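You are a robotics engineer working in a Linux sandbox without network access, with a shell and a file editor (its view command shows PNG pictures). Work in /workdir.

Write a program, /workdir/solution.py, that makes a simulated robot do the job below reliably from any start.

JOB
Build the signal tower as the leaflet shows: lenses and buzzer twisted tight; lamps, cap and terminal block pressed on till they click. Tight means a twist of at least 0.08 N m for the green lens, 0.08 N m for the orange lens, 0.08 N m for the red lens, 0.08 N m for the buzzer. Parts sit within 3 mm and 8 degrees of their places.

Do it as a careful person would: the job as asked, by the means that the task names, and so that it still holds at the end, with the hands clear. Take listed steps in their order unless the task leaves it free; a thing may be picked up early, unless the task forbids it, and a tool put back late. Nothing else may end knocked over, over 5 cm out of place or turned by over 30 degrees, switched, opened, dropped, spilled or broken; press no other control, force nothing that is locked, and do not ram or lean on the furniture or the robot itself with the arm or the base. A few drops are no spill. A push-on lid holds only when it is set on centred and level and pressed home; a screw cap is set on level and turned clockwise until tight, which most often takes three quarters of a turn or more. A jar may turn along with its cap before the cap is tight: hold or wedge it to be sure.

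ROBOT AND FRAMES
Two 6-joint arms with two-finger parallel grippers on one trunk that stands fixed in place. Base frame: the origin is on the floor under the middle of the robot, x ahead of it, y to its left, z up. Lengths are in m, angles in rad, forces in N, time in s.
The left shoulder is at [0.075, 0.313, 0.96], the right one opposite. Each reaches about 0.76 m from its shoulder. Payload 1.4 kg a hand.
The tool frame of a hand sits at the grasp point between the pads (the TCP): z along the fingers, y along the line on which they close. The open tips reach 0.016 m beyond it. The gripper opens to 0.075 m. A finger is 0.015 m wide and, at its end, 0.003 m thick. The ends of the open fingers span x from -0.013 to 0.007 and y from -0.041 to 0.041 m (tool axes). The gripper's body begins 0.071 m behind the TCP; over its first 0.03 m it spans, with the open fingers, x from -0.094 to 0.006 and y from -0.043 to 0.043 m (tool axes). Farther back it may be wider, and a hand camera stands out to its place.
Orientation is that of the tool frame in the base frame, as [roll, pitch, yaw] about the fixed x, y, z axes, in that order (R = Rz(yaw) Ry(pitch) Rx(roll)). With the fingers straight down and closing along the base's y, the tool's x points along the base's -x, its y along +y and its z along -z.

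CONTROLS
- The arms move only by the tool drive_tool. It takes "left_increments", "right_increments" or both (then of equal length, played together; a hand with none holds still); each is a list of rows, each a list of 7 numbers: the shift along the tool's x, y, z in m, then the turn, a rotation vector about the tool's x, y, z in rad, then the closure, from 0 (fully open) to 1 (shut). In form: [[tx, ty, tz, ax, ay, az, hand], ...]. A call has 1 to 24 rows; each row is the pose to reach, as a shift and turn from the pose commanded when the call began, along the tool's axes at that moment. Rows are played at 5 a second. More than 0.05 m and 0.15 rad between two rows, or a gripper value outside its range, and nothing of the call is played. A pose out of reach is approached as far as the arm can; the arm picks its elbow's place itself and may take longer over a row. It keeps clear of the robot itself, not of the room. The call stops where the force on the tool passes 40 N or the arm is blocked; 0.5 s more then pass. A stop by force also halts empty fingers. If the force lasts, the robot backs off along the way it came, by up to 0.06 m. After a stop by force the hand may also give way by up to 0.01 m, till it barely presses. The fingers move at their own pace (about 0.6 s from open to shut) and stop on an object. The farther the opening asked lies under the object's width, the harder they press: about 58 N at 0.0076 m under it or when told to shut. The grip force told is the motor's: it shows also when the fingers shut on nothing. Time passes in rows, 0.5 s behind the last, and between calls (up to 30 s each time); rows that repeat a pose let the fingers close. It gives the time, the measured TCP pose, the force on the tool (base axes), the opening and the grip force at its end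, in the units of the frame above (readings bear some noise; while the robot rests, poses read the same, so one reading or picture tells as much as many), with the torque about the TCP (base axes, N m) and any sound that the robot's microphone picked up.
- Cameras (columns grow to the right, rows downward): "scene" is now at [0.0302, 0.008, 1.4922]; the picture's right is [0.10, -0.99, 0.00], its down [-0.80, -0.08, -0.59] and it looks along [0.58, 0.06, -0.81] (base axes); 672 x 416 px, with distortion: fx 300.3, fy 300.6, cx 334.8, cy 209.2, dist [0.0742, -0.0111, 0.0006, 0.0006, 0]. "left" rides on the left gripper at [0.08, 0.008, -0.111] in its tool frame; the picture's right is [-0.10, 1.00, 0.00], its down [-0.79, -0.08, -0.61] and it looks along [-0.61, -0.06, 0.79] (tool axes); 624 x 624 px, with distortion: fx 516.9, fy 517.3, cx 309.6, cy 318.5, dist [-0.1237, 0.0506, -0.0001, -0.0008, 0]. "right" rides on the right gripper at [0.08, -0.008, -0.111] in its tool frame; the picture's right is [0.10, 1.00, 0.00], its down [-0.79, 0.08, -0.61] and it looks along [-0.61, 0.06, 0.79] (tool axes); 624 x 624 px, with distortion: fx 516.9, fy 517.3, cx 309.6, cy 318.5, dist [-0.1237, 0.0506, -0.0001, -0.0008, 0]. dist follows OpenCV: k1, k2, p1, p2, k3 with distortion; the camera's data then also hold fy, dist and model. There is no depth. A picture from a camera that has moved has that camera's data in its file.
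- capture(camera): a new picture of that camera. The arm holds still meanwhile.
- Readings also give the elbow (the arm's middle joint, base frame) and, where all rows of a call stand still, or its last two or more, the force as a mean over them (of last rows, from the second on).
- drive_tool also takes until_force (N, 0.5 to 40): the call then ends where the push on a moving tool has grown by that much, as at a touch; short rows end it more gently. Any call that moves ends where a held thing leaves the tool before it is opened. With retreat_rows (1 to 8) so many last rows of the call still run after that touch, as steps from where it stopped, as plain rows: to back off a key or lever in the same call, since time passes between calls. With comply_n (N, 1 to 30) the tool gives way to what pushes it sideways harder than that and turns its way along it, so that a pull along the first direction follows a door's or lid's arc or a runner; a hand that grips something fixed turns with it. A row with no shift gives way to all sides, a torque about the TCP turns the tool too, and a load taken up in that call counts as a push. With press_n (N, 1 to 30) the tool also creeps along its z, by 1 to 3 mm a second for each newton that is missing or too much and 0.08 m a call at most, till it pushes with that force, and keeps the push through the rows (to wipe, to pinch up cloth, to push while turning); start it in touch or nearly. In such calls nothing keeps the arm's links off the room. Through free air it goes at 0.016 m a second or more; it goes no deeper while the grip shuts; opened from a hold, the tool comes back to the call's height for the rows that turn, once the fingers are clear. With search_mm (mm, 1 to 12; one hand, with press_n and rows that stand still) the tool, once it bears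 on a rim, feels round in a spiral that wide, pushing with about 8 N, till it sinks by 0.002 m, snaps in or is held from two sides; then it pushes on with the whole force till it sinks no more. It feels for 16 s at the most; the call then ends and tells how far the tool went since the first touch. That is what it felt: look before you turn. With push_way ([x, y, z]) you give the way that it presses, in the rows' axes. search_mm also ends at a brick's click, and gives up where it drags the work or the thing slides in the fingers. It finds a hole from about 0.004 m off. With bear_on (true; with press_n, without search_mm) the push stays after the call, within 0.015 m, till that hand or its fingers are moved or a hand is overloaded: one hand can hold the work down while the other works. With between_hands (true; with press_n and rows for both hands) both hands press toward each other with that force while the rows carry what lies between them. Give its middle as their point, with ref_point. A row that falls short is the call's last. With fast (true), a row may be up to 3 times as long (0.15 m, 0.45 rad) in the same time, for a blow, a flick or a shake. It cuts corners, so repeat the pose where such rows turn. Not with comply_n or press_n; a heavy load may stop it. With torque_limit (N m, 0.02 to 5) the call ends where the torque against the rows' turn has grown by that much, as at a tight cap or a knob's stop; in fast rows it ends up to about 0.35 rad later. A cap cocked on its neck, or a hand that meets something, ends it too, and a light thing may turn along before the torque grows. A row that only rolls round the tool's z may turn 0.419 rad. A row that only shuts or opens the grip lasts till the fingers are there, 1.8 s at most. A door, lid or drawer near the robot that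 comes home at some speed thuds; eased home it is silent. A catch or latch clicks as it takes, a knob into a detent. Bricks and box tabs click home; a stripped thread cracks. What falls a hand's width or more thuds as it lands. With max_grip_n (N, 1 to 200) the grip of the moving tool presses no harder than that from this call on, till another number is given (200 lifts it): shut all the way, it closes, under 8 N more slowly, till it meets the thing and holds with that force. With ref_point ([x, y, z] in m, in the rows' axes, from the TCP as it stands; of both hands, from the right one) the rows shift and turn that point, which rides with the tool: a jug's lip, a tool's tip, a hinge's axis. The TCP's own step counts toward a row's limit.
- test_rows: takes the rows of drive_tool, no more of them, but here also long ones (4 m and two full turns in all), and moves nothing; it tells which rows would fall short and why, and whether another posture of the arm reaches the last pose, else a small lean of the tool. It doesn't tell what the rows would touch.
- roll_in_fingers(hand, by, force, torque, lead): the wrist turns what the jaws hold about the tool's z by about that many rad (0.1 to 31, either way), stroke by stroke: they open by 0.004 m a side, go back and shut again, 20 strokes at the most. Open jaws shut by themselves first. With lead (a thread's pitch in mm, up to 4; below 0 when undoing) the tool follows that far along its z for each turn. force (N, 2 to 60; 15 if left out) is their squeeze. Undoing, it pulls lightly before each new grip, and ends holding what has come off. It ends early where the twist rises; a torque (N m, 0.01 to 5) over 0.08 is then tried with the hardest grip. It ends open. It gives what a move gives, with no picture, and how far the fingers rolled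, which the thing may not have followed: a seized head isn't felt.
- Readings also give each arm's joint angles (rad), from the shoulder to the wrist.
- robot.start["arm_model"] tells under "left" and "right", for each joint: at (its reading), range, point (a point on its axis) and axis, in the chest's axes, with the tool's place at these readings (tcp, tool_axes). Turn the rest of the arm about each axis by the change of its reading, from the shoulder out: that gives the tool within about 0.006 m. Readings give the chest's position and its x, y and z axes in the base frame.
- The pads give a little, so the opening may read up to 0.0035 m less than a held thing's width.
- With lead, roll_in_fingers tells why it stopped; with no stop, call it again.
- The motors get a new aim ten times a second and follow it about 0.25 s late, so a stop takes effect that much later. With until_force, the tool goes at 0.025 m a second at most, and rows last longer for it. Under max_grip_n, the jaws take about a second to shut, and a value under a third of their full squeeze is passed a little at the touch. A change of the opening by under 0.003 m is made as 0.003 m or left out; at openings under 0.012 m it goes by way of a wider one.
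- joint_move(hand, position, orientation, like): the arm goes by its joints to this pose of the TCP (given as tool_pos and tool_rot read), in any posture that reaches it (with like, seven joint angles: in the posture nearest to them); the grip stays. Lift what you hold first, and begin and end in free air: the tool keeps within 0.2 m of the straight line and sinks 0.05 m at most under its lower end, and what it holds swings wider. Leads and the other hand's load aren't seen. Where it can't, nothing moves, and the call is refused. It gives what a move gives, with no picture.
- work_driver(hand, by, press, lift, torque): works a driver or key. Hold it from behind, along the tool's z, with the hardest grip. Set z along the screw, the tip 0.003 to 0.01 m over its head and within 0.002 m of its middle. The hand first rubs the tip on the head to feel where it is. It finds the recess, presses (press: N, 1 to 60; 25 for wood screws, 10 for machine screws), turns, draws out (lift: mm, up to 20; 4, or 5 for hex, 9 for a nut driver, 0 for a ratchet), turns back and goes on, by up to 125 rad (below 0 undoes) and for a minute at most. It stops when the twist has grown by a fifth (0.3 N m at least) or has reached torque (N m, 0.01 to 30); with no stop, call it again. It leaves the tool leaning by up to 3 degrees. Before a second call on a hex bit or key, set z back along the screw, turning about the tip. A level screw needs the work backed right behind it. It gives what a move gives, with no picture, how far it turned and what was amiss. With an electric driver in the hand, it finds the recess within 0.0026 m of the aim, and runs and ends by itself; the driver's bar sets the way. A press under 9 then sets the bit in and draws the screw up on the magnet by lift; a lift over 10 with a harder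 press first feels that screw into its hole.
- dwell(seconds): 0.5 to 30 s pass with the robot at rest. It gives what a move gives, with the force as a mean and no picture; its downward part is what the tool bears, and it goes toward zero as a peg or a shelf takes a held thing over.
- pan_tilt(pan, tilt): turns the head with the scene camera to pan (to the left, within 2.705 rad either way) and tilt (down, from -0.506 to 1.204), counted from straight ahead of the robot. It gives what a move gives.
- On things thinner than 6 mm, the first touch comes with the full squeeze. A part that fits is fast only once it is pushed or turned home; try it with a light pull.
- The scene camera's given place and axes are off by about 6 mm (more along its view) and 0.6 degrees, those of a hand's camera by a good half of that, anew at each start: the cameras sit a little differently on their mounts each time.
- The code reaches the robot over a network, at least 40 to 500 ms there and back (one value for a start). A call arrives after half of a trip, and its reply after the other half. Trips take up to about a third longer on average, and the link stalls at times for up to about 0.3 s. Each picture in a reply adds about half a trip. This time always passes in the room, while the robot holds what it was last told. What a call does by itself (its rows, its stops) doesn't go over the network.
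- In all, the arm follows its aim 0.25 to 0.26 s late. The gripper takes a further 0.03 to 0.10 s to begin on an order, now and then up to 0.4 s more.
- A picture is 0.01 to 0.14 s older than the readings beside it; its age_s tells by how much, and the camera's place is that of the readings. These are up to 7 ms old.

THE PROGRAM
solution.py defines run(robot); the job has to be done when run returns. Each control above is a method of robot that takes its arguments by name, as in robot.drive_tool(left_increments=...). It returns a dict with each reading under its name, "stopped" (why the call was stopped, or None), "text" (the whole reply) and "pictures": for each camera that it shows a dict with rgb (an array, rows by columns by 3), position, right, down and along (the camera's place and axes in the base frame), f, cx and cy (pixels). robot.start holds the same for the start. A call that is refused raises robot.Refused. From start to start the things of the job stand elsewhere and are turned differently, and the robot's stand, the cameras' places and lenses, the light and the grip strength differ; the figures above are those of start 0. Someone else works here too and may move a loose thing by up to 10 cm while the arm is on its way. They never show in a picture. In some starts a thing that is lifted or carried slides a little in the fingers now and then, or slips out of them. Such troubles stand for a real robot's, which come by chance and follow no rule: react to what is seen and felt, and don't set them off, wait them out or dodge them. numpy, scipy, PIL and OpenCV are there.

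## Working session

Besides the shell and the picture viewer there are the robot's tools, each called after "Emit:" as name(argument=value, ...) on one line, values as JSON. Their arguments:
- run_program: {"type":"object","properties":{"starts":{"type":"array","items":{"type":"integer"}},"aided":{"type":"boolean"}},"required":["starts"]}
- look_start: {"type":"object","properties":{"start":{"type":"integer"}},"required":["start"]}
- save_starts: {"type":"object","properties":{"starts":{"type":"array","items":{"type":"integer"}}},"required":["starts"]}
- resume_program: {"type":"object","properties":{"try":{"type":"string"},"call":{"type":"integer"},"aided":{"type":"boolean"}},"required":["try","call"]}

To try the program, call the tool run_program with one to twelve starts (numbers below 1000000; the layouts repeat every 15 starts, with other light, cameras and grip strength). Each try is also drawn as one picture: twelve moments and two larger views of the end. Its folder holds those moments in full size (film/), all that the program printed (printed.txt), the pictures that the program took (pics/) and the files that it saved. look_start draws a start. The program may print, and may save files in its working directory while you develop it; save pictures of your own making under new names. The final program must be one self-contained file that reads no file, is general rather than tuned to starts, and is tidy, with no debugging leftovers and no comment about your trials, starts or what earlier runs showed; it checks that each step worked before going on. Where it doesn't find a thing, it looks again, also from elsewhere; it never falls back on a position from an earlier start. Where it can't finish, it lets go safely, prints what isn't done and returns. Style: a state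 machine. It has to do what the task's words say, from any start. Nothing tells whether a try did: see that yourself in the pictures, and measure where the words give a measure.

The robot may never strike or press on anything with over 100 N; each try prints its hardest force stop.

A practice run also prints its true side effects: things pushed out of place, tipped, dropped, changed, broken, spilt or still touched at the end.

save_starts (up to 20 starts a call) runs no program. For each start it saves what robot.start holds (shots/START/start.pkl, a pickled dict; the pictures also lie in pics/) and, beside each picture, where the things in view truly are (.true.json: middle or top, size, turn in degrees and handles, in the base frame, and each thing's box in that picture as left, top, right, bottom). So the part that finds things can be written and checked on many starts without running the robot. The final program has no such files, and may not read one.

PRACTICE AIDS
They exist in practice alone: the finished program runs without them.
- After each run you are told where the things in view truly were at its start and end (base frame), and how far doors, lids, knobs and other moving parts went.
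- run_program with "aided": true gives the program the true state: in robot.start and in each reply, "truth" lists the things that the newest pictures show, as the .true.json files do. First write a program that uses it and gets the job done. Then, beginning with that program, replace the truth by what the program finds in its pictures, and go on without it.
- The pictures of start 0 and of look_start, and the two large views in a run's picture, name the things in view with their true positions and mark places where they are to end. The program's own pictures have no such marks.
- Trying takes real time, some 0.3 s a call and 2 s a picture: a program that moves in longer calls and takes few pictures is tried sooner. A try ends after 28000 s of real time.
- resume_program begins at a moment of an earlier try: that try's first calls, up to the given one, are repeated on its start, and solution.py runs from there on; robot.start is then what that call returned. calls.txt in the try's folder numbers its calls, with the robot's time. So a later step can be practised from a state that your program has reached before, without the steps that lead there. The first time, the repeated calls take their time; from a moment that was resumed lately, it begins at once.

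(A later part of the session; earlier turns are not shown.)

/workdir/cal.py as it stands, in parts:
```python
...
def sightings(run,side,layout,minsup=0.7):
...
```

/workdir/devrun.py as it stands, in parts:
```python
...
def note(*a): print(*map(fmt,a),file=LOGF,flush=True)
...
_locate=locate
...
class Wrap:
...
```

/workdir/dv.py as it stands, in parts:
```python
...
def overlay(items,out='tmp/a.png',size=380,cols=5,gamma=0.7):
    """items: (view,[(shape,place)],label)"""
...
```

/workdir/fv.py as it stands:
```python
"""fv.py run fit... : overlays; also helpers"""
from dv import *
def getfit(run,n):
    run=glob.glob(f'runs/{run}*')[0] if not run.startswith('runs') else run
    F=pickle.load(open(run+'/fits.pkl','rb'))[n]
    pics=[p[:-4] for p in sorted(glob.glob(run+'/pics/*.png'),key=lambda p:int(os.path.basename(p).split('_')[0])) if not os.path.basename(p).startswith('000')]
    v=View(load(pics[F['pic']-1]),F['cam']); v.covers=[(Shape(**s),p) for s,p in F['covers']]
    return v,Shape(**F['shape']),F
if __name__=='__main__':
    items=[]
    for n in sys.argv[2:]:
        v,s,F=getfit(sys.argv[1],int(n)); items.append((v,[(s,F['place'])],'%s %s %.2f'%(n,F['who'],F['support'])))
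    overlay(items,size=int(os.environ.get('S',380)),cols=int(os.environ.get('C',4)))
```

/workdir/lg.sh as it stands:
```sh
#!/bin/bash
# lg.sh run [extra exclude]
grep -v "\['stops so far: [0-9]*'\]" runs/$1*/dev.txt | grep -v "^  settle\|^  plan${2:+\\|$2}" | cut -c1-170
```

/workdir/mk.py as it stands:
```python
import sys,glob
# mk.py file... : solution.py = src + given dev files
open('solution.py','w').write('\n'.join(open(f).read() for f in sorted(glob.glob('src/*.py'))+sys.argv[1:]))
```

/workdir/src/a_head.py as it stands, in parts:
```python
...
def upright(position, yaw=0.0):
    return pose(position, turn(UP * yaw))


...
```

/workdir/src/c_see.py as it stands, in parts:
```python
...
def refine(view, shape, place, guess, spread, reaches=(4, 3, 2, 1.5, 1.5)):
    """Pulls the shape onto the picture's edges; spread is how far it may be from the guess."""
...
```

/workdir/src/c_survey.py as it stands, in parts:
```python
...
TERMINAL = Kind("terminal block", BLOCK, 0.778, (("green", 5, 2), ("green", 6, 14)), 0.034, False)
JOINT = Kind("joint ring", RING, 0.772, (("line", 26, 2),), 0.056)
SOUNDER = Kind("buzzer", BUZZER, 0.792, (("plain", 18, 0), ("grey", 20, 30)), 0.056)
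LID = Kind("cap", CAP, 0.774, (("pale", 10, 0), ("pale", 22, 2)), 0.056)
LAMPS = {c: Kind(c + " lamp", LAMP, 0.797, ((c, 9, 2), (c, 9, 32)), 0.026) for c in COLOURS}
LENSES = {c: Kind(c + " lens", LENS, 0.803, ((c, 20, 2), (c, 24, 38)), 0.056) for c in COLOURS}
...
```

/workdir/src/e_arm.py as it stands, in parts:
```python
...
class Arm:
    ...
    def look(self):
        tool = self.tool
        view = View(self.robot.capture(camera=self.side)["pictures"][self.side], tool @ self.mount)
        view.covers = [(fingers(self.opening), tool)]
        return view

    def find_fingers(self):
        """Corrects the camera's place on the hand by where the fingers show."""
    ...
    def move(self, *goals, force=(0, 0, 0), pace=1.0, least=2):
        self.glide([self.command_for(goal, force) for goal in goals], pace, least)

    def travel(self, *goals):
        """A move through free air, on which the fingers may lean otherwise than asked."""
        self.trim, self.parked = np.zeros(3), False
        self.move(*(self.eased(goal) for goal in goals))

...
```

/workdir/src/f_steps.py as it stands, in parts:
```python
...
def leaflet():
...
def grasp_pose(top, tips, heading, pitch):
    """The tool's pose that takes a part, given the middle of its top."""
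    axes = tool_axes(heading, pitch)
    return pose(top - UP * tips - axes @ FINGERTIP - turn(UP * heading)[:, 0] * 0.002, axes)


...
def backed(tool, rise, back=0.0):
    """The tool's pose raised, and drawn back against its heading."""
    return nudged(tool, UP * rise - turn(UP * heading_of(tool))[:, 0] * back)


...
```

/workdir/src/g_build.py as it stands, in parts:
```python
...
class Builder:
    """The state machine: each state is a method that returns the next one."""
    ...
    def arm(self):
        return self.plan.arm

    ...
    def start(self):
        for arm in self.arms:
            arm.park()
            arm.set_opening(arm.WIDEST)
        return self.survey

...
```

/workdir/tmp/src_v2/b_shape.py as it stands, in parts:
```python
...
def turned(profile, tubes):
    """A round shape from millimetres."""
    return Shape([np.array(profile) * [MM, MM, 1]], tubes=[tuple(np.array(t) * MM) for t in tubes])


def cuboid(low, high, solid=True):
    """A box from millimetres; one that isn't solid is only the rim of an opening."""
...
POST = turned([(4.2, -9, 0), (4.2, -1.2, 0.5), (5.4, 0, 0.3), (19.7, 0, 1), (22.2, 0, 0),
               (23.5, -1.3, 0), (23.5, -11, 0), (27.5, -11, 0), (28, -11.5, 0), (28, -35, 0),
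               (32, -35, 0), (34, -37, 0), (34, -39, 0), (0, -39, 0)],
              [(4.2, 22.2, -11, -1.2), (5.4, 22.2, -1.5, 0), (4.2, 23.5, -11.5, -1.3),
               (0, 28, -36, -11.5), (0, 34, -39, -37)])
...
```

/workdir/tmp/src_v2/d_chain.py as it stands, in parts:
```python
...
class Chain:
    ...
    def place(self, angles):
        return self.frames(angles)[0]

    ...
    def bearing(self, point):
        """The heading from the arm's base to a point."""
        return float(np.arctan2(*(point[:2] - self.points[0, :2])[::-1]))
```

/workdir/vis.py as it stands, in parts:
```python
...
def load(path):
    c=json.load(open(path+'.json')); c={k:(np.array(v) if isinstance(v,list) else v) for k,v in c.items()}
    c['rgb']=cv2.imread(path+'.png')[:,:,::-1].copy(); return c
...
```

View /workdir/runs/016_start2/film.png

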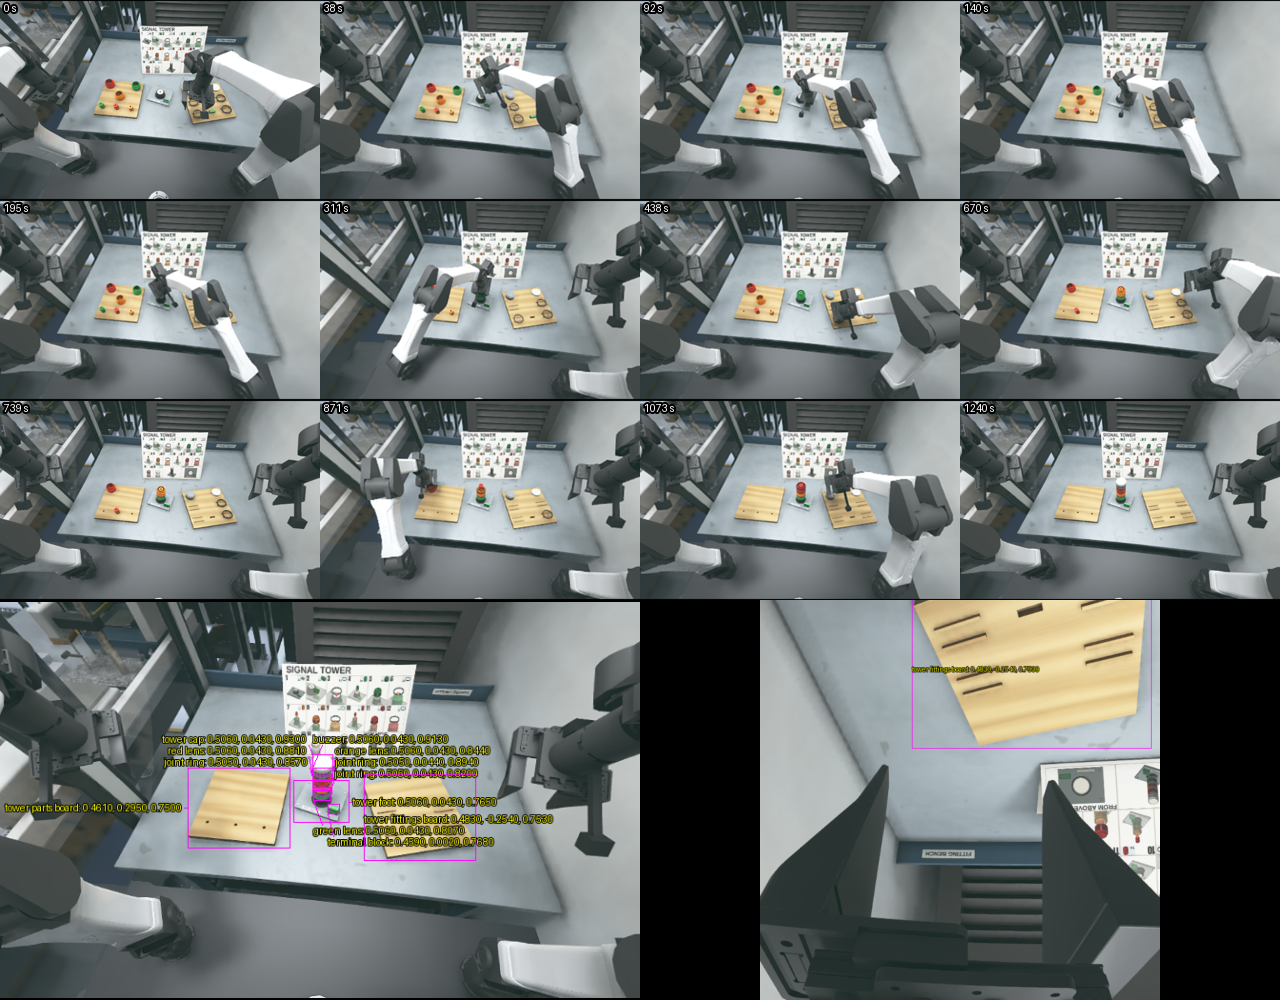

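```bash
cd /workdir; cp solution.py tmp/sol_016.py; ./lg.sh 016_start1 | head -34 | cut -c1-120; tail -3 runs/016_start1/dev.txt; for r in 2 5 7; do echo == $r; grep "XX\|  !!\|## back_off" runs/016_start$r/dev.txt | grep -v "\['stops so far: [0-9]*'\]\|\['heard: snap'\]" | cut -c1-200; done
```

```text
## start 0 terminal block call 0 foot [0.0 0.0]
## survey 0 terminal block call 4 foot [0.0 0.0]
  scene pic 1
## calibrate 0 terminal block call 6 foot [536.7 93.7]
  fit 0 find_fingers [-7.0 3.5 2.6|0.5 -0.1 -0.1] sup 0.92 sc 0.80 n 242 0.6s
  fit 1 see_tower [-6.0 -7.5 2.9|-0.6 -1.7 0.0] sup 0.97 sc 0.70 n 334 0.4s
  fit 2 see_tower [-0.3 -0.9 1.6|0.2 -0.7 0.0] sup 0.93 sc 0.66 n 410 0.4s
  fit 3 see_tower [-0.9 -0.9 -0.5|-0.2 0.5 -0.0] sup 0.94 sc 0.70 n 419 0.4s
  fit 4 see_tower [0.2 0.1 0.5|0.2 0.1 -0.0] sup 0.91 sc 0.68 n 420 0.5s
## calibrate 0 terminal block call 18 foot [533.2 91.8]
  fit 5 find_fingers [-0.9 1.6 4.6|0.2 0.1 -0.3] sup 0.93 sc 0.72 n 228 0.3s
  fit 6 see_tower [-0.9 -13.3 -10.5|-4.8 0.5 0.0] sup 0.97 sc 0.74 n 312 0.4s
  fit 7 see_tower [-7.7 -6.4 -19.8|-2.2 3.0 -0.0] sup 0.91 sc 0.73 n 371 0.4s
  fit 8 see_tower [6.8 5.7 13.4|0.1 -0.2 0.0] sup 0.92 sc 0.72 n 387 0.6s
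  fit 9 see_tower [1.0 0.5 14.8|0.4 -1.0 -0.0] sup 0.90 sc 0.70 n 411 0.5s
## choose 0 terminal block call 30 foot [541.2 97.5]
## approach 0 terminal block call 30 foot [541.2 97.5]
  fit 10 see_part [29.6 -29.9 -43.7|1.7 1.6 65.2] sup 0.00 sc 0.01 n 102 1.0s
  XX approach 0 terminal block Setback("it isn't where it was")
## recover 0 terminal block call 33 foot [541.2 97.5]
## survey 0 terminal block call 35 foot [541.2 97.5]
  scene pic 13
## choose 0 terminal block call 37 foot [536.7 93.7]
## approach 0 terminal block call 37 foot [536.7 93.7]
  fit 11 see_part [26.6 -26.9 -36.0|2.5 2.0 -57.4] sup 0.00 sc 0.02 n 108 1.3s
  XX approach 0 terminal block Setback("it isn't where it was")
## recover 0 terminal block call 39 foot [536.7 93.7]
## survey 0 terminal block call 41 foot [536.7 93.7]
  scene pic 15
## choose 0 terminal block call 43 foot [536.7 93.7]
## approach 0 terminal block call 43 foot [536.7 93.7]
  fit 12 see_part [21.5 -26.8 -31.5|3.0 -0.5 -59.5] sup 0.00 sc 0.02 n 108 1.1s
  XX approach 0 terminal block Setback("it isn't where it was")
## recover 0 terminal block call 45 foot [536.7 93.7]
left off [-0.2, 0.3, 0.3, 1.2, -1.3, -2.1] gain [-0.6, 0.7, 0.2, -0.1, -0.7, 0.7] play 0.00172
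right off [0.1, -0.9, 0.6, -0.3, -4.2, -0.7] gain [-0.2, -5.7, 5.3, -1.6, 0.8, 0.3] play 0.00265
END done 0
== 2
## back_off 0 terminal block call 58 foot [505.6 45.6]
  XX take 7 joint ring Setback("it isn't where it was")
  XX take 7 joint ring Setback("it isn't where it was")
  XX take 7 joint ring Setback("it isn't where it was")
== 5
  XX calibrate 0 terminal block Setback("the tower isn't where it was")
== 7
## back_off 0 terminal block call 52 foot [531.7 22.3]
  !! 61 drive_tool ['heard: snap', 'stopped in row 13 (right hand): the force on the tool passed its limit at 40 N (the readin'] tool [468.9 6.8 788.4] w 0.0335
```

```bash
cd /workdir && cat cal.py t19.py; cat > t23.py <<'E'
from fv import *
run=glob.glob('runs/'+sys.argv[1]+'*')[0]
JL,ch=pickle.load(open(run+'/joints.pkl','rb'))
for j in JL[:int(sys.argv[2])]:
    if j['side']=='right': print(j['call'],j['st'][-2],'cmd',np.degrees(j['cmd'][-1]).round(1),'lag',np.degrees(j['m1']-j['cmd'][-1]).round(2),j['F'])
E
python3 t23.py 016_start1 18
```

```text
from fv import *
from scipy.optimize import least_squares
class R: pass
def sightings(run,side,layout,minsup=0.7):
    run=glob.glob(f'runs/{run}*')[0]
    FF=pickle.load(open(run+'/fits.pkl','rb'))
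    pics=[p[:-4] for p in sorted(glob.glob(run+'/pics/*.png'),key=lambda p:int(os.path.basename(p).split('_')[0])) if not os.path.basename(p).startswith('000')]
    r=R(); r.start=pickle.load(open(f'shots/{layout}/start.pkl','rb')); a=Arm(r,side); m0=a.mount; out=[]; mount=m0
    for F in FF:
        if F['side']!=side: continue
        c=json.load(open(pics[F['pic']-1]+'.json')); ax=np.column_stack([c[k] for k in('right','down','along')]); cam=pose(c['position'],Rotation.from_matrix(ax).as_matrix())
        q=a.chain.solve(cam@inverse(m0))
        if F['who']=='find_fingers': mount=inverse(F['place'])@F['cam']
        elif F['who'] in('see_tower','see_part') and F['support']>minsup: out.append(dict(n=F['n'],q=q,seen=inverse(F['cam'])@F['place'],mount=mount,who=F['who'],z=F['guess'][2,3],place=F['place']))
    return a,out
if __name__=='__main__':
    a,S=sightings('014_start1','right',1); T=np.array([0.527,0.091])
    S=[s for s in S if s['who']=='see_tower']
    for s in S:
        P=a.chain.place(s['q'])@s['mount']@s['seen']; print(s['n'],np.degrees(s['q']).round(0),((P[:3,3]-[*T,s['z']])*1e3).round(1),np.degrees(P[:2,2]).round(1))
    def res(x,full=False):
        r=[]
        for s in S:
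            q=s['q']+x[:6]+x[6:12]*(s['q']-Chain.MIDDLE); P=a.chain.place(q)@s['mount']@s['seen']
            r.append(np.r_[(P[:3,3]-[*T,s['z']])/0.7e-3,P[:2,2]/0.01])
        return np.array(r) if full else np.r_[np.ravel(r),x[:6]/0.1,x[6:12]/0.03]
    x=least_squares(res,np.zeros(12)).x; print(np.degrees(x[:6]),x[6:]*100); print(res(x,True)*[.7,.7,.7,.57,.57])
from t18 import *
for run,side,lay,mx in (('014_start1','right',1,66),('014_start1','left',1,72),('012','right',0,999),('014_start3','right',3,999),('014_start3','left',3,999),('014_start4','right',4,999),('014_start4','left',4,999)):
    a,S=data(run,side,lay,mx); last=None; out=[]
    for s in S:
        if s['n']==15 and lay==1: continue
        a.slack=float(np.clip(a.slack-(s['q'][0]-a.motors[0])/a.play,-1,1)); a.motors=s['q']
        if last is None or np.linalg.norm(last-s['T'][:2])>0.01: a.expect(s['T'],0.006); mark=s['T'][:2]
        last=s['T'][:2]; P=a.tool@s['mount']@s['seen']; e=np.r_[P[:2,3]-a.errors[a.MARK],P[2,3]-s['z']]
        a.learn(P,s['z'],0.008 if s['w']<0.01 else 0.03); out.append('%.0f/%.1f(%.0f)'%(np.linalg.norm(e)*1e3,np.degrees(np.hypot(*P[:2,2])),a.chi))
    print(run,side,*out); print('    ',np.degrees(a.errors[:6]).round(1),(a.errors[a.BASE]*1e3).round(0),(a.chain.frames(Chain.MIDDLE)[1][:3]@a.errors[:6]*1e3).round(0))
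4 start cmd [-6.8 -5.2 86.3 78.7 90.  -0.2] lag [-0.07  0.01 -0.01  0.11 -0.15 -0.07] [0.7, 0.4, 1.2]
20 move cmd [39.7 55.4 51.6 44.3 90.  -0. ] lag [-0.18 -0.39  0.1   0.06 -0.07  0.03] [0.2, -0.7, 0.9]
23 move cmd [ 36.9  74.2  23.4  58.4  79.2 -27.6] lag [ 0.16  0.13 -0.33  0.1   0.29  0.49] [2.4, 2.6, 1.7]
25 move cmd [ 43.5  68.4  37.5  49.4 107.9  27. ] lag [-0.15 -0.29  1.28 -0.27 -0.48 -0.19] [-7.9, -9.4, -0.9]
27 move cmd [40.3 69.3 37.6 45.2 94.6  1.4] lag [ 0.15  0.18 -0.29  0.39  0.43  0.34] [-3.8, -2.8, 0.3]
29 move cmd [40.7 70.6 31.  51.2 95.   1.7] lag [-0.12  0.52 -0.14 -0.3  -0.04 -0.03] [1.8, 2.9, 1.0]
32 move cmd [  4.   -0.8 137.4   7.4  95.3   2.7] lag [-0.21 -0.03 -0.46  0.65 -0.38 -0.08] [0.4, -0.1, -0.1]
34 move cmd [  3.5  -4.2 134.4  14.   94.9   2.6] lag [ 0.23  0.02  0.38 -0.13  0.2   0.06] [0.3, 0.1, -0.2]
38 move cmd [  3.9   1.2 134.3  11.6  95.2   2.7] lag [-0.11 -0.07 -0.36  0.39 -0.04 -0.05] [0.6, 0.1, 1.1]
40 move cmd [  3.5  -1.9 131.4  17.6  95.2   2.6] lag [-0.04  0.23  0.21 -0.21 -0.02 -0.19] [0.4, 0.2, -1.5]
44 move cmd [  3.9   1.2 134.3  11.6  95.2   2.7] lag [-0.07 -0.   -0.44  0.49 -0.14 -0.11] [-0.5, -0.8, 0.8]
46 move cmd [  3.6  -1.9 131.3  17.8  95.1   2.5] lag [ 0.    0.07  0.28 -0.13 -0.05 -0.05] [0.2, 0.3, -1.7]
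```

```bash
cd /workdir && cat t18.py | head -14; cat > t24.py <<'E'
from cal import *
T=np.array([0.527,0.091])
for run in('016_start1','015_start1'):
    a,S=sightings(run,'right',1)
    for s in S[:9]:
        if s['who']!='see_tower': continue
        P=a.chain.place(s['q'])@s['mount']@s['seen']; print(run[:3],s['n'],np.degrees(s['q']).round(0),((P[:3,3]-[*T,s['z']])*1e3).round(1),np.degrees(P[:2,2]).round(1),(s['seen'][:3,3]*1e3).round())
E
python3 t24.py; S=300 C=4 python3 fv.py 016_start1 6 7 8 9
```

```text
from cal import *
from t15 import truth
def data(run,side,layout,maxn=999):
    a,S=sightings(run,side,layout,0.6); TT=truth(layout); out=[]
    for s in S:
        t=min((t for t in TT if 'board' not in t['name'] and('foot' in t['name'])==(s['who']=='see_tower')),key=lambda t:np.linalg.norm(s['place'][:2,3]-t['centre'][:2]))
        s['T']=np.r_[t['centre'][:2],s['z']]; s['w']=0.006 if t['size'][0]>0.05 else 0.02
        if s['n']<maxn: out.append(s)
    return a,out
def fit(a,S,tag,sig,show_=True):
    sig=np.array(sig)+1e-7
    def res(x,full=False):
        r=[]
        for s in S:
016 6 [40. 55. 52. 44. 90.  0.] [  4.5 -12.4 -10.8] [0.4 4.8] [ -5. -64. 206.]
016 7 [ 37.  74.  25.  58.  80. -27.] [ -3.1 -19.4 -32.4] [3.9 6.9] [  9. -52. 173.]
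016 8 [ 43.  68.  39.  49. 108.  27.] [ 7.6 -6.4 -6.3] [1.2 5.8] [  5. -10. 178.]
016 9 [40. 69. 38. 45. 95.  2.] [ 9.7 -7.7 -8.1] [0.9 5.5] [  1. -14. 164.]
015 6 [40. 55. 52. 44. 90.  0.] [  4.5 -12.1 -10.8] [0.4 4.9] [ -5. -62. 207.]
015 7 [ 37.  75.  24.  58.  80. -27.] [-11.1 -25.8 -42.7] [5.3 8.2] [ 12. -56. 170.]
015 8 [ 43.  66.  41.  53. 106.  24.] [11.7  0.2  1.3] [0.3 4.5] [ 16.   7. 198.]
015 9 [40. 67. 37. 46. 93. -0.] [  9.8 -10.1  -8.1] [0.6 5.2] [ -0. -41. 165.]
015 15 [ 38.  54.  60.  40. 102.  14.] [  1.2 -12.7 -14.2] [1.4 5.4] [ 54. -32. 196.]
015 18 [ 38.  59.  60.  36. 102.  14.] [  3.4  -8.5 -13.9] [1.6 5.2] [ 52.  10. 183.]
```

```bash
cd /workdir && cat > exp3.py <<'E'
def run(robot):
    global B
    b=B=Builder(Wrap(robot)); b.start(); arm=b.arms[1]
    T=np.array([0.527,0.091,0.791]); bearing=arm.chain.bearing(T)
    arm.travel(backed(grasp_pose(T,0,bearing,0.6),0.055,0.044)); arm.find_fingers()
    guess=np.zeros(3); out=[]
    for pitch in [*np.arange(0.7,0.42,-0.03),0.5,0.56,0.62,0.7]:
        goal=backed(grasp_pose(T,0,bearing+0.45,pitch),0.025,0.02)
        try: arm.move(goal)
        except Setback as e: note('%.2f'%pitch,repr(e)); continue
        r=b.robot.last; v=arm.look(); f=_locate(v,POST,upright(T+guess),0.03,0.15); guess=f.place[:3,3]-T
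        q=np.array(r['right_joint angles'])[arm.chain.joints]
        note('%.2f'%pitch,str(np.degrees(q).round(1)),str(np.degrees(arm.motors-q).round(1)),guess,str(np.degrees(f.place[:2,2]).round(1)),f.support,r['right_wrist_force'],r['right_elbow'])
    note(str(np.degrees(arm.chain.low).round()),str(np.degrees(arm.chain.high).round()))
E
python3 mk.py devrun.py exp3.py
```

```text
(no output)
```

Emit:
run_program(starts=[1])

```text
start 1: the program ran to its end; ended at 40 s after 31 calls; force stops 0; side effects: none; picture: runs/017_start1/film.png
truly, at the start (base frame, m): tower foot middle [0.527, 0.091, 0.765], turned -75.0 degrees; joint ring middle [0.362, -0.21, 0.769], turned -63.0 degrees; joint ring middle [0.441, -0.367, 0.769], turned -63.0 degrees; joint ring middle [0.433, -0.174, 0.769], turned -63.0 degrees; joint ring middle [0.512, -0.331, 0.769], turned -63.0 degrees; green lamp middle [0.384, 0.463, 0.774], turned -91.0 degrees; green lens middle [0.546, 0.285, 0.781], turned -91.0 degrees; orange lamp middle [0.381, 0.287, 0.774], turned -91.0 degrees; orange lens middle [0.462, 0.374, 0.781], turned -91.0 degrees; red lamp middle [0.382, 0.375, 0.774], turned -91.0 degrees; red lens middle [0.549, 0.46, 0.781], turned -91.0 degrees; buzzer middle [0.509, -0.136, 0.776], turned -63.0 degrees; tower cap middle [0.588, -0.293, 0.767], turned -63.0 degrees; terminal block middle [0.401, -0.288, 0.765], turned -63.0 degrees; tower parts board middle [0.462, 0.374, 0.75], turned -91.0 degrees; tower fittings board middle [0.473, -0.252, 0.753], turned -63.0 degrees
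truly, at the end (base frame, m): tower foot middle [0.527, 0.091, 0.765], turned -75.0 degrees; joint ring middle [0.362, -0.21, 0.769], turned -63.0 degrees; joint ring middle [0.433, -0.174, 0.769], turned -63.0 degrees; green lamp middle [0.384, 0.463, 0.774], turned -91.0 degrees; green lens middle [0.546, 0.285, 0.781], turned -91.0 degrees; orange lamp middle [0.381, 0.287, 0.774], turned -91.0 degrees; orange lens middle [0.462, 0.374, 0.781], turned -91.0 degrees; red lamp middle [0.382, 0.375, 0.774], turned -91.0 degrees; red lens middle [0.549, 0.46, 0.781], turned -91.0 degrees; buzzer middle [0.509, -0.136, 0.776], turned -63.0 degrees; signal tower leaflet middle [0.799, 0.002, 0.873], turned -86.0 degrees; tower parts board middle [0.462, 0.374, 0.75], turned -91.0 degrees; tower fittings board middle [0.473, -0.252, 0.753], turned -63.0 degrees
```

```bash
cd /workdir && cat runs/017_start1/dev.txt | cut -c1-190
```

```text
  fit 0 find_fingers [-1.2 1.3 4.6|0.2 0.2 -0.1] sup 0.93 sc 0.73 n 228 0.4s
0.70 [ 35.1  53.6  65.5  25.1  71.  -24.3] [-0.   0.1 -0.  -0.1 -0.   0. ] [7.6 -6.5 -12.7] [0. 4.] 0.924 [-2.1, -1.3, 0.4] [0.25, -0.166, 1.117]
0.67 [ 35.3  55.1  62.   28.5  71.6 -24.8] [ 0.  -0.1  0.1 -0.1  0.   0.1] [7.4 -7.3 -12.5] [0.  4.1] 0.89 [-9.0, -5.8, 0.2] [0.2531, -0.1629, 1.111]
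0.64 [ 35.7  56.2  59.2  31.4  72.6 -24.7] [-0.   0.1 -0.2  0.2 -0.  -0.1] [7.5 -7.0 -11.7] [-0.   4.1] 0.887 [-1.6, -1.4, 0.2] [0.2541, -0.1598, 1.1069]
0.61 [ 35.9  58.2  54.6  35.5  73.3 -24.8] [-0.1  0.1 -0.1  0.1 -0.1 -0. ] [7.1 -7.1 -11.0] [0.1 4.1] 0.873 [-1.2, -1.6, -0.2] [0.2577, -0.157, 1.0992]
0.58 [ 36.2  60.4  49.6  39.9  74.1 -25.2] [ 0.   0.1 -0.1  0.1  0.   0. ] [7.5 -6.8 -10.5] [0.2 4. ] 0.873 [-1.2, -1.6, 0.1] [0.2609, -0.152, 1.0901]
0.55 [ 36.4  63.   44.2  44.4  74.9 -25.3] [-0.  -0.   0.  -0.  -0.1 -0.1] [7.7 -6.6 -9.8] [0.1 4.1] 0.885 [-0.8, -0.3, -0.6] [0.2649, -0.1488, 1.0799]
0.52 [ 36.8  66.1  37.5  49.5  75.9 -25.6] [-0.   0.1 -0.2  0.1 -0.1 -0.1] [8.8 -6.2 -9.1] [0.4 3.9] 0.914 [0.6, 1.5, 0.2] [0.2691, -0.1439, 1.067]
0.49 [ 37.   71.1  28.5  55.8  76.7 -25.6] [ 0.   0.1  0.  -0.1  0.  -0. ] [12.0 -2.6 -7.2] [0.3 4. ] 0.889 [8.1, 4.2, -0.3] [0.2751, -0.137, 1.045]
0.46 Setback('a pose is out of reach')
0.43 Setback('a pose is out of reach')
0.50 [ 37.   69.3  31.1  54.   76.7 -25.6] [ 0.  0. -0.  0.  0.  0.] [11.0 -4.4 -8.5] [0.4 4.2] 0.896 [-9.0, -5.0, -0.4] [0.273, -0.1389, 1.0529]
0.56 [ 36.5  63.4  45.6  44.   75.2 -25.6] [-0.   0.2 -0.3  0.1  0.1  0.1] [7.9 -4.9 -9.7] [0.4 4. ] 0.895 [-4.4, -3.4, -1.8] [0.2659, -0.1478, 1.0779]
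0.62 [ 35.9  58.6  55.1  34.9  73.3 -25.1] [-0.1  0.2 -0.2  0.   0.  -0.1] [7.5 -6.1 -10.9] [0.1 4. ] 0.9 [1.3, 2.3, 0.6] [0.2592, -0.1561, 1.0971]
0.70 [ 35.1  54.   66.   24.3  71.2 -24.4] [-0.   0.   0.  -0.1 -0.1  0.1] [7.1 -5.6 -12.5] [0. 4.] 0.882 [1.5, 0.7, -0.7] [0.2511, -0.1661, 1.115]
[-148.  -88.    2.  -88.    2. -118.] [173. 118. 175.  88. 178. 118.]
```

```bash
cd /workdir && ./lg.sh 016_start2 | grep -B5 "XX take 7" | cut -c1-110 | head -20; cat > t25.py <<'E'
from fv import *
# support statistics by who/kind
from collections import defaultdict
S=defaultdict(list); steps=leaflet()
for run in sorted(sum((glob.glob('runs/'+a+'*') for a in sys.argv[1:]),[])):
    if not os.path.exists(run+'/fits.pkl'): continue
    FF=pickle.load(open(run+'/fits.pkl','rb'))
    for F in FF:
        if F['who']=='see_held' and F['args'][0]>0.01: continue
        k=steps[min(F['step'],12)].kind.name.split()[-1] if F['who']!='see_tower' else str(F['step'])
        S[F['who'],k+('*' if F['args'] is None else '')].append((F['support'],run[5:8]+'_start'+run.split('start')[1],F['n']))
for k in sorted(S): a=sorted(S[k]); print(k,len(a),'med %.2f'%a[len(a)//2][0],*['%.2f(%s %d)'%x for x in a[:3] if x[0]<0.66])
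E
python3 t25.py 016_start2 016_start5 016_start7
```

```text
  fit 98 see_part [1.0 -2.3 -0.6|-0.8 0.3 -0.0] sup 0.59 sc 0.45 n 308 0.4s
  fit 99 approach [-0.1 0.2 0.1|0.0 -1.2 -74.0] sup 0.79 sc 0.50 n 169 0.8s
  fit 100 see_part [-0.3 -0.1 -0.3|-0.9 0.2 -0.0] sup 0.58 sc 0.42 n 350 0.2s
## take 7 joint ring call 338 foot [506.0 45.1]
  fit 101 see_part [-0.4 0.7 0.3|-0.8 0.2 -0.0] sup 0.55 sc 0.39 n 384 0.4s
  XX take 7 joint ring Setback("it isn't where it was")
--
  fit 102 see_part [1.5 -2.1 0.1|-0.6 0.2 -0.0] sup 0.59 sc 0.44 n 303 0.3s
  fit 103 approach [0.2 0.1 -0.1|0.1 -1.1 -74.2] sup 0.86 sc 0.50 n 168 1.0s
  fit 104 see_part [-0.6 0.9 -0.5|-0.7 0.1 -0.0] sup 0.58 sc 0.43 n 336 0.4s
## take 7 joint ring call 350 foot [506.9 47.4]
  fit 105 see_part [-0.4 -0.1 0.1|-0.6 0.2 -0.0] sup 0.54 sc 0.39 n 396 0.3s
  XX take 7 joint ring Setback("it isn't where it was")
--
  fit 106 see_part [1.5 -2.5 0.1|-0.6 0.1 -0.0] sup 0.57 sc 0.44 n 308 0.3s
  fit 107 approach [0.3 0.1 -0.1|0.2 -0.9 -74.2] sup 0.85 sc 0.51 n 168 0.8s
  fit 108 see_part [-0.6 0.8 -0.4|-0.6 0.0 -0.0] sup 0.59 sc 0.44 n 337 0.2s
## take 7 joint ring call 362 foot [506.9 47.4]
  fit 109 see_part [-0.2 0.2 0.2|-0.5 0.2 -0.0] sup 0.54 sc 0.40 n 384 0.3s
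  XX take 7 joint ring Setback("it isn't where it was")
('approach', 'ring') 15 med 0.82
('check', 'block') 3 med 0.77
('check', 'buzzer') 3 med 0.87
('check', 'cap') 3 med 0.84
('check', 'lamp') 9 med 0.83
('check', 'lens') 9 med 0.90
('check', 'ring') 12 med 0.78
('check', 'ring*') 12 med 0.90 0.55(016_start7 148)
('find_fingers', 'block') 7 med 0.94
('see_held', 'block') 11 med 0.84
('see_held', 'buzzer') 7 med 0.80
('see_held', 'cap') 8 med 0.95
('see_held', 'lamp') 19 med 0.79
('see_held', 'lens') 27 med 0.82
('see_held', 'ring') 32 med 0.56 0.48(016_start2 150) 0.50(016_start2 114) 0.51(016_start2 33)
('see_part', 'block') 9 med 0.98
('see_part', 'buzzer') 6 med 0.89
('see_part', 'cap') 6 med 0.89
('see_part', 'lamp') 18 med 0.80
('see_part', 'lens') 18 med 0.92
('see_part', 'ring') 45 med 0.61 0.54(016_start2 105) 0.54(016_start2 109) 0.55(016_start2 101)
('see_tower', '0') 37 med 0.93 0.38(016_start5 2)
('see_tower', '1') 9 med 0.89
('see_tower', '10') 10 med 0.87
('see_tower', '11') 7 med 0.86
('see_tower', '12') 8 med 0.86
('see_tower', '2') 6 med 0.79
('see_tower', '3') 9 med 0.75 0.65(016_start5 51)
('see_tower', '4') 7 med 0.72
('see_tower', '5') 7 med 0.76
('see_tower', '6') 9 med 0.76
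('see_tower', '7') 6 med 0.85
('see_tower', '8') 6 med 0.79
('see_tower', '9') 9 med 0.82
```

```bash
cd /workdir && cat > t26.py <<'E'
from fv import *
steps=leaflet()
def collect(kind,whos,runs,every=1):
    out=[]
    for run in runs:
        run=glob.glob('runs/'+run+'*')[0]
        for F in pickle.load(open(run+'/fits.pkl','rb')):
            if F['who'] in whos and steps[min(F['step'],12)].kind is kind and F['support']>0.45 and F['args'] and F['args'][0]<0.016: out.append((run,F['n']))
    return [getfit(*x) for x in out[::every]]
def tune(data,make,x,step=0.3,rounds=2):
    x=np.array(x,float)
    def val(x):
        fs=[refine(v,make(x,F),F['place'],F['place'],[0.003]*3+[0.05,0.05,0.02 if not s.profiles else 1e-4],(3,2,1.5,1.5)) for v,s,F in data]
        return np.mean([f.score for f in fs]),np.mean([f.support for f in fs])
    best=val(x); print(x,best)
    for r in range(rounds):
        for i in range(len(x)):
            for sg in(1,-1):
                moved=False
                while True:
                    y=x.copy(); y[i]+=sg*step; v=val(y)
                    if v[0]>best[0]+0.001: x,best,moved=y,v,True
                    else: break
                if moved: break
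        print(x,best); step/=2
if __name__=='__main__':
    R=['016_start2','016_start5','016_start7']
    if sys.argv[1]=='ring':
        D=collect(JOINT,('see_held','see_part'),R,3); print(len(D))
        tune(D,lambda x,F:turned([(26,-x[1],0),(x[0],-x[1],0),(x[0],0,0.1),(28,0,0.1),(28,-x[1],0),(26,-x[1],0)],[(x[0],28,-x[1],0)]),[24.1,5])
        overlay([(v,[(s,F['place'])],'%.2f'%F['support']) for v,s,F in D[:6]],size=520,cols=3,gamma=0.5)
    else:
        D=collect(TERMINAL,('see_held','see_part'),R+['015_start0','015_start1','015_start3','015_start4'],1); print(len(D))
        def make(x,F):
            b=cuboid((-17,-x[0],-x[1]),(17,x[0],0))
            return b+cuboid((-x[2],-x[3],-x[4]),(x[2],x[3],-x[1])) if F['who']=='see_held' else b
        tune(D,make,[6.9,17.8,14,4,26])
E
python3 t26.py ring > tmp/o1 & python3 t26.py block > tmp/o2; wait; cat tmp/o1 tmp/o2
```

```text
21
[24.1  5. ] (np.float64(0.42176041491569666), np.float64(0.5723748806206101))
[25.  5.] (np.float64(0.5606568182510786), np.float64(0.7979499017049869))
[24.85  4.85] (np.float64(0.5717778639159226), np.float64(0.803986870993159))
42
[ 6.9 17.8 14.   4.  26. ] (np.float64(0.576684852533393), np.float64(0.8667503144117535))
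[ 6.9 17.8 14.   3.7 25.7] (np.float64(0.5906186524054459), np.float64(0.8910469669694602))
[ 6.9  17.65 14.    3.7  25.55] (np.float64(0.5962937131155138), np.float64(0.9034566551501978))
```

View /workdir/tmp/a.png

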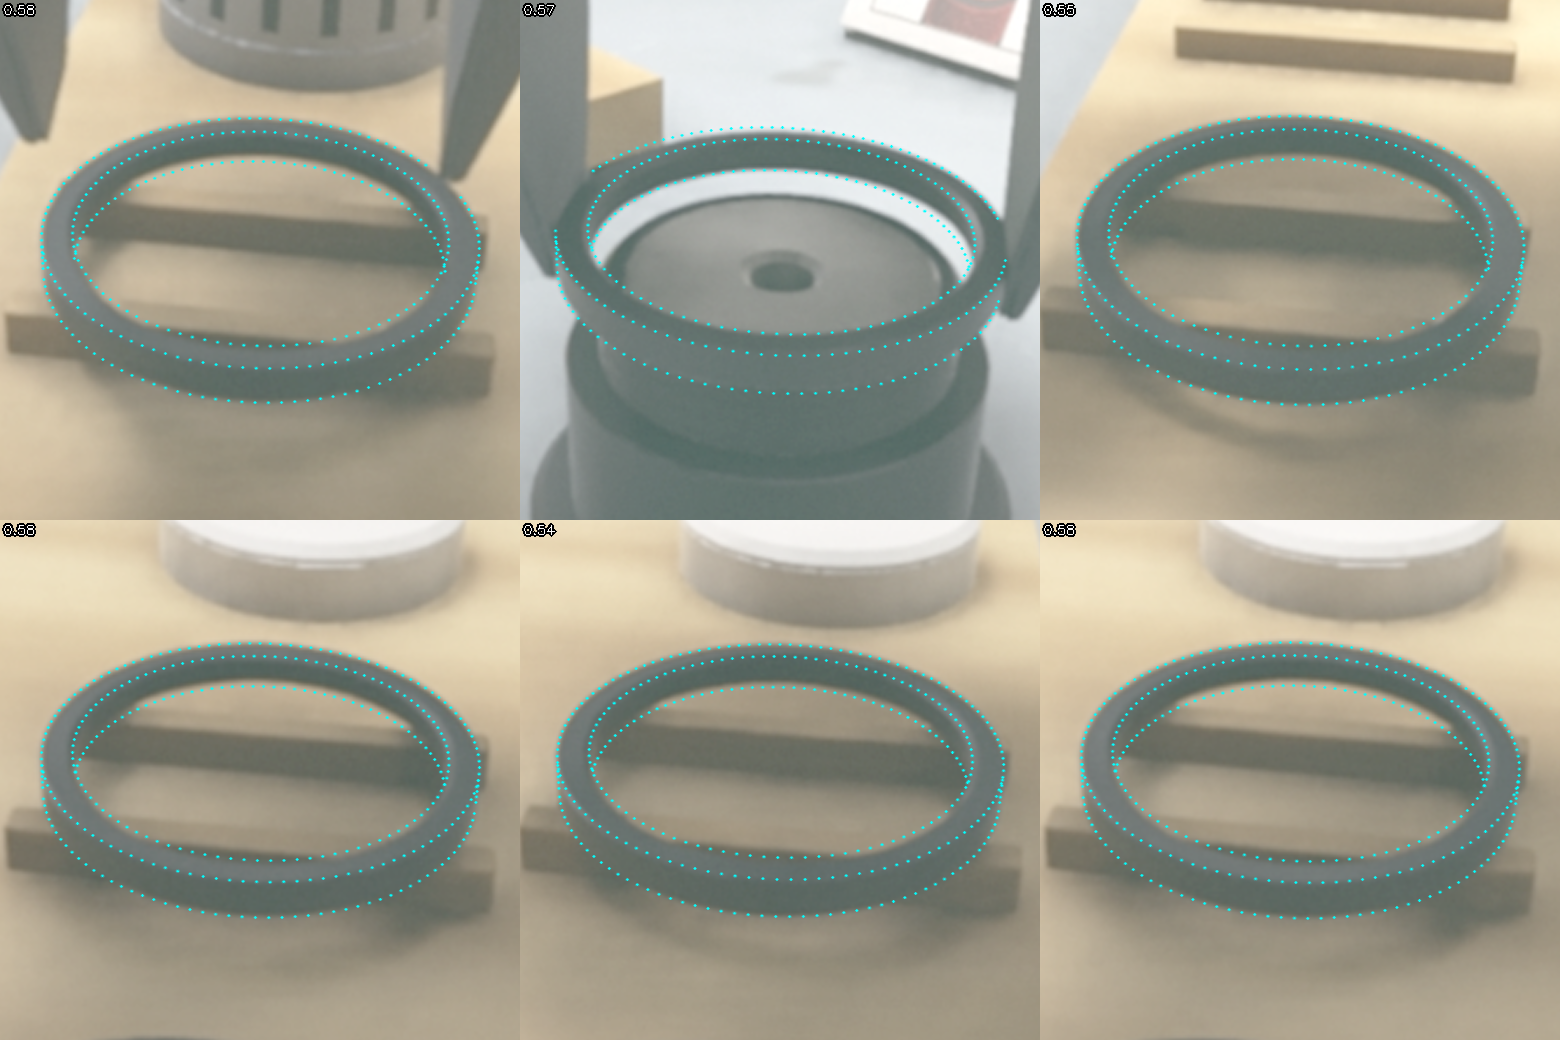

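```bash
cd /workdir && cat > t27.py <<'E'
from t26 import *
R=['016_start2','016_start5','016_start7']
W=('see_held','see_part')
for name in sys.argv[1:]:
    print(name)
    if name=='lamp':
        D=sum((collect(k,W,R,2) for k in LAMPS.values()),[])
        tune(D,lambda x,F:turned([(x[0],-9,0),(x[0],-x[1],0.4),(x[2],0,0.3),(x[3],0,0.6),(13,0,0.4),(13,-x[4],0),(x[5],-x[4],0),(x[5],-x[6],0),(0,-x[6],0)],[(x[2],13,-x[4],0),(x[0],x[5],-10,-x[1]),(0,x[5],-x[6],-9)]),[4.2,1.2,5.4,6.8,12,12.8,37])
    if name=='lens':
        D=sum((collect(k,W,R,2) for k in LENSES.values()),[])
        tune(D,lambda x,F:turned([(x[0],-20,0),(x[0],0,0.7),(x[1],0,0),(x[2],-x[3],0),(x[2],-x[4],0.3),(28,-x[4],0.2),(28,-x[5],0),(24,-x[5],0)],[(x[0],x[1],-2,0),(x[0],x[2],-12,-x[3]),(x[0],28,-x[5],-x[4])]),[20,22.7,23.6,0.9,10.8,43])
    if name=='buzzer':
        D=collect(SOUNDER,W,R)
        tune(D,lambda x,F:turned([(0,0,0),(x[0],0,0.2),(x[1],-x[2],0.2),(x[1],-x[3],0),(x[4],-x[3],0),(28,-x[5],0.2),(28,-x[6],0),(0,-x[6],0)],[(0,x[0],-2,0),(0,x[1],-7,-x[2]),(0,28,-x[6],-x[5])]),[22.2,23.5,1.3,6,27.3,6.7,32])
    if name=='cap':
        D=collect(LID,W,R)
        tune(D,lambda x,F:turned([(0,0,0),(x[0],0,0.2),(28,-x[1],0.2),(28,-x[2],0),(0,-x[2],0)],[(0,x[0],-2,0),(0,28,-x[2],-x[1])]),[26.2,1.8,14])
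E
python3 t27.py lamp cap > tmp/o1 & python3 t27.py lens buzzer > tmp/o2; wait; cat tmp/o1 tmp/o2 | sed 's/np.float64//g'
cat > t28.py <<'E'
from fv import *
# joint lag versus direction of the last motion
for run in sys.argv[1:]:
    JL,ch=pickle.load(open(glob.glob('runs/'+run+'*')[0]+'/joints.pkl','rb'))
    for side in('left','right'):
        rows=[j for j in JL if j['side']==side and any(s in j['st'] for s in('settle','travel'))]
        lag=np.array([j['cmd'][-1]-j['m1'] for j in rows]); mv=np.array([j['m1']-j['m0'] for j in rows]); dc=np.array([j['cmd'][-1]-j['a0'] for j in rows])
        o=[]
        for k in range(6):
            up=(mv[:,k]>0.006)&(mv[:,k]<0.15); dn=(mv[:,k]<-0.006)&(mv[:,k]>-0.15)
            o.append('%5.2f±%.2f %5.2f±%.2f'%tuple(np.degrees([lag[up,k].mean(),lag[up,k].std(),lag[dn,k].mean(),lag[dn,k].std()])))
        print(run[-1],side[0],' | '.join(o))
E
python3 t28.py 016_start2 016_start5 016_start7
```

```text
lamp
[ 4.2  1.2  5.4  6.8 12.  12.8 37. ] ((0.5010228270878075), (0.7836080895206512))
[ 4.2  1.2  5.7  7.1 11.7 13.1 37. ] ((0.5779725499573853), (0.8488564836180782))
[ 4.2  1.2  5.7  7.1 11.7 13.1 37. ] ((0.5779725499573853), (0.8488564836180782))
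cap
[26.2  1.8 14. ] ((0.6196834066834295), (0.9099830751484634))
[25.9  2.1 14. ] ((0.6348089407634213), (0.933579691985313))
[26.05  2.1  14.  ] ((0.6377811844482928), (0.937768888709853))
lens
[20.  22.7 23.6  0.9 10.8 43. ] ((0.5739633883723382), (0.8451386836350907))
[20.  22.7 23.6  1.5 10.8 43. ] ((0.5822286734640606), (0.855256878512203))
[20.   22.4  23.6   1.5  10.8  43.15] ((0.5931556625265364), (0.8694873146076184))
buzzer
[22.2 23.5  1.3  6.  27.3  6.7 32. ] ((0.5478098812038108), (0.8078614824946367))
[22.2 23.5  1.3  5.7 27.3  6.4 32. ] ((0.5567638608624025), (0.8142745917170181))
[22.2  23.5   1.3   5.7  27.15  6.4  32.  ] ((0.5589280615178309), (0.8180512943969804))
2 l  0.08±0.06  0.08±0.07 |  0.17±0.25 -0.30±0.34 |  0.26±0.28 -0.28±0.28 |  0.11±0.28 -0.32±0.23 | -0.05±0.00  0.06±0.03 | -0.08±0.10 -0.10±0.17
2 r  0.07±0.07 -0.14±0.09 |  0.31±0.16 -0.22±0.21 | -0.12±0.39 -0.26±0.42 |  0.01±0.37 -0.10±0.25 |  0.03±0.19 -0.11±0.16 |  0.00±0.13 -0.10±0.07
5 l  0.09±0.06 -0.07±0.05 |  0.25±0.24 -0.23±0.35 |  0.17±0.38 -0.15±0.41 |  0.01±0.40 -0.21±0.30 |  0.00±0.23 -0.11±0.21 |  0.01±0.14 -0.14±0.10
5 r  0.14±0.00 -0.14±0.05 |  0.12±0.00  0.24±0.00 | -1.08±0.00 -0.42±0.39 |  0.40±0.00  0.70±0.00 |   nan±nan  0.16±0.00 |   nan±nan   nan±nan
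7 l  0.04±0.07 -0.15±0.00 |  0.26±0.20 -0.24±0.20 |  0.09±0.26 -0.25±0.35 |  0.23±0.36 -0.17±0.22 |  0.02±0.18  0.00±0.11 | -0.00±0.08  0.08±0.12
7 r  0.07±0.15 -0.03±0.12 |  0.11±0.36 -0.30±0.42 |  0.20±0.22 -0.24±0.46 |  0.30±0.35 -0.29±0.22 |  0.17±0.22  0.26±0.52 | -0.01±0.15 -0.07±0.15/workdir/t28.py:11: RuntimeWarning: Mean of empty slice.
  o.append('%5.2f±%.2f %5.2f±%.2f'%tuple(np.degrees([lag[up,k].mean(),lag[up,k].std(),lag[dn,k].mean(),lag[dn,k].std()])))
numpy/_core/_methods.py:144: RuntimeWarning: invalid value encountered in scalar divide
  ret = ret.dtype.type(ret / rcount)
numpy/_core/_methods.py:222: RuntimeWarning: Degrees of freedom <= 0 for slice
  ret = _var(a, axis=axis, dtype=dtype, out=out, ddof=ddof,
numpy/_core/_methods.py:180: RuntimeWarning: invalid value encountered in divide
  arrmean = um.true_divide(arrmean, div, out=arrmean,
numpy/_core/_methods.py:214: RuntimeWarning: invalid value encountered in scalar divide
  ret = ret.dtype.type(ret / rcount)
```

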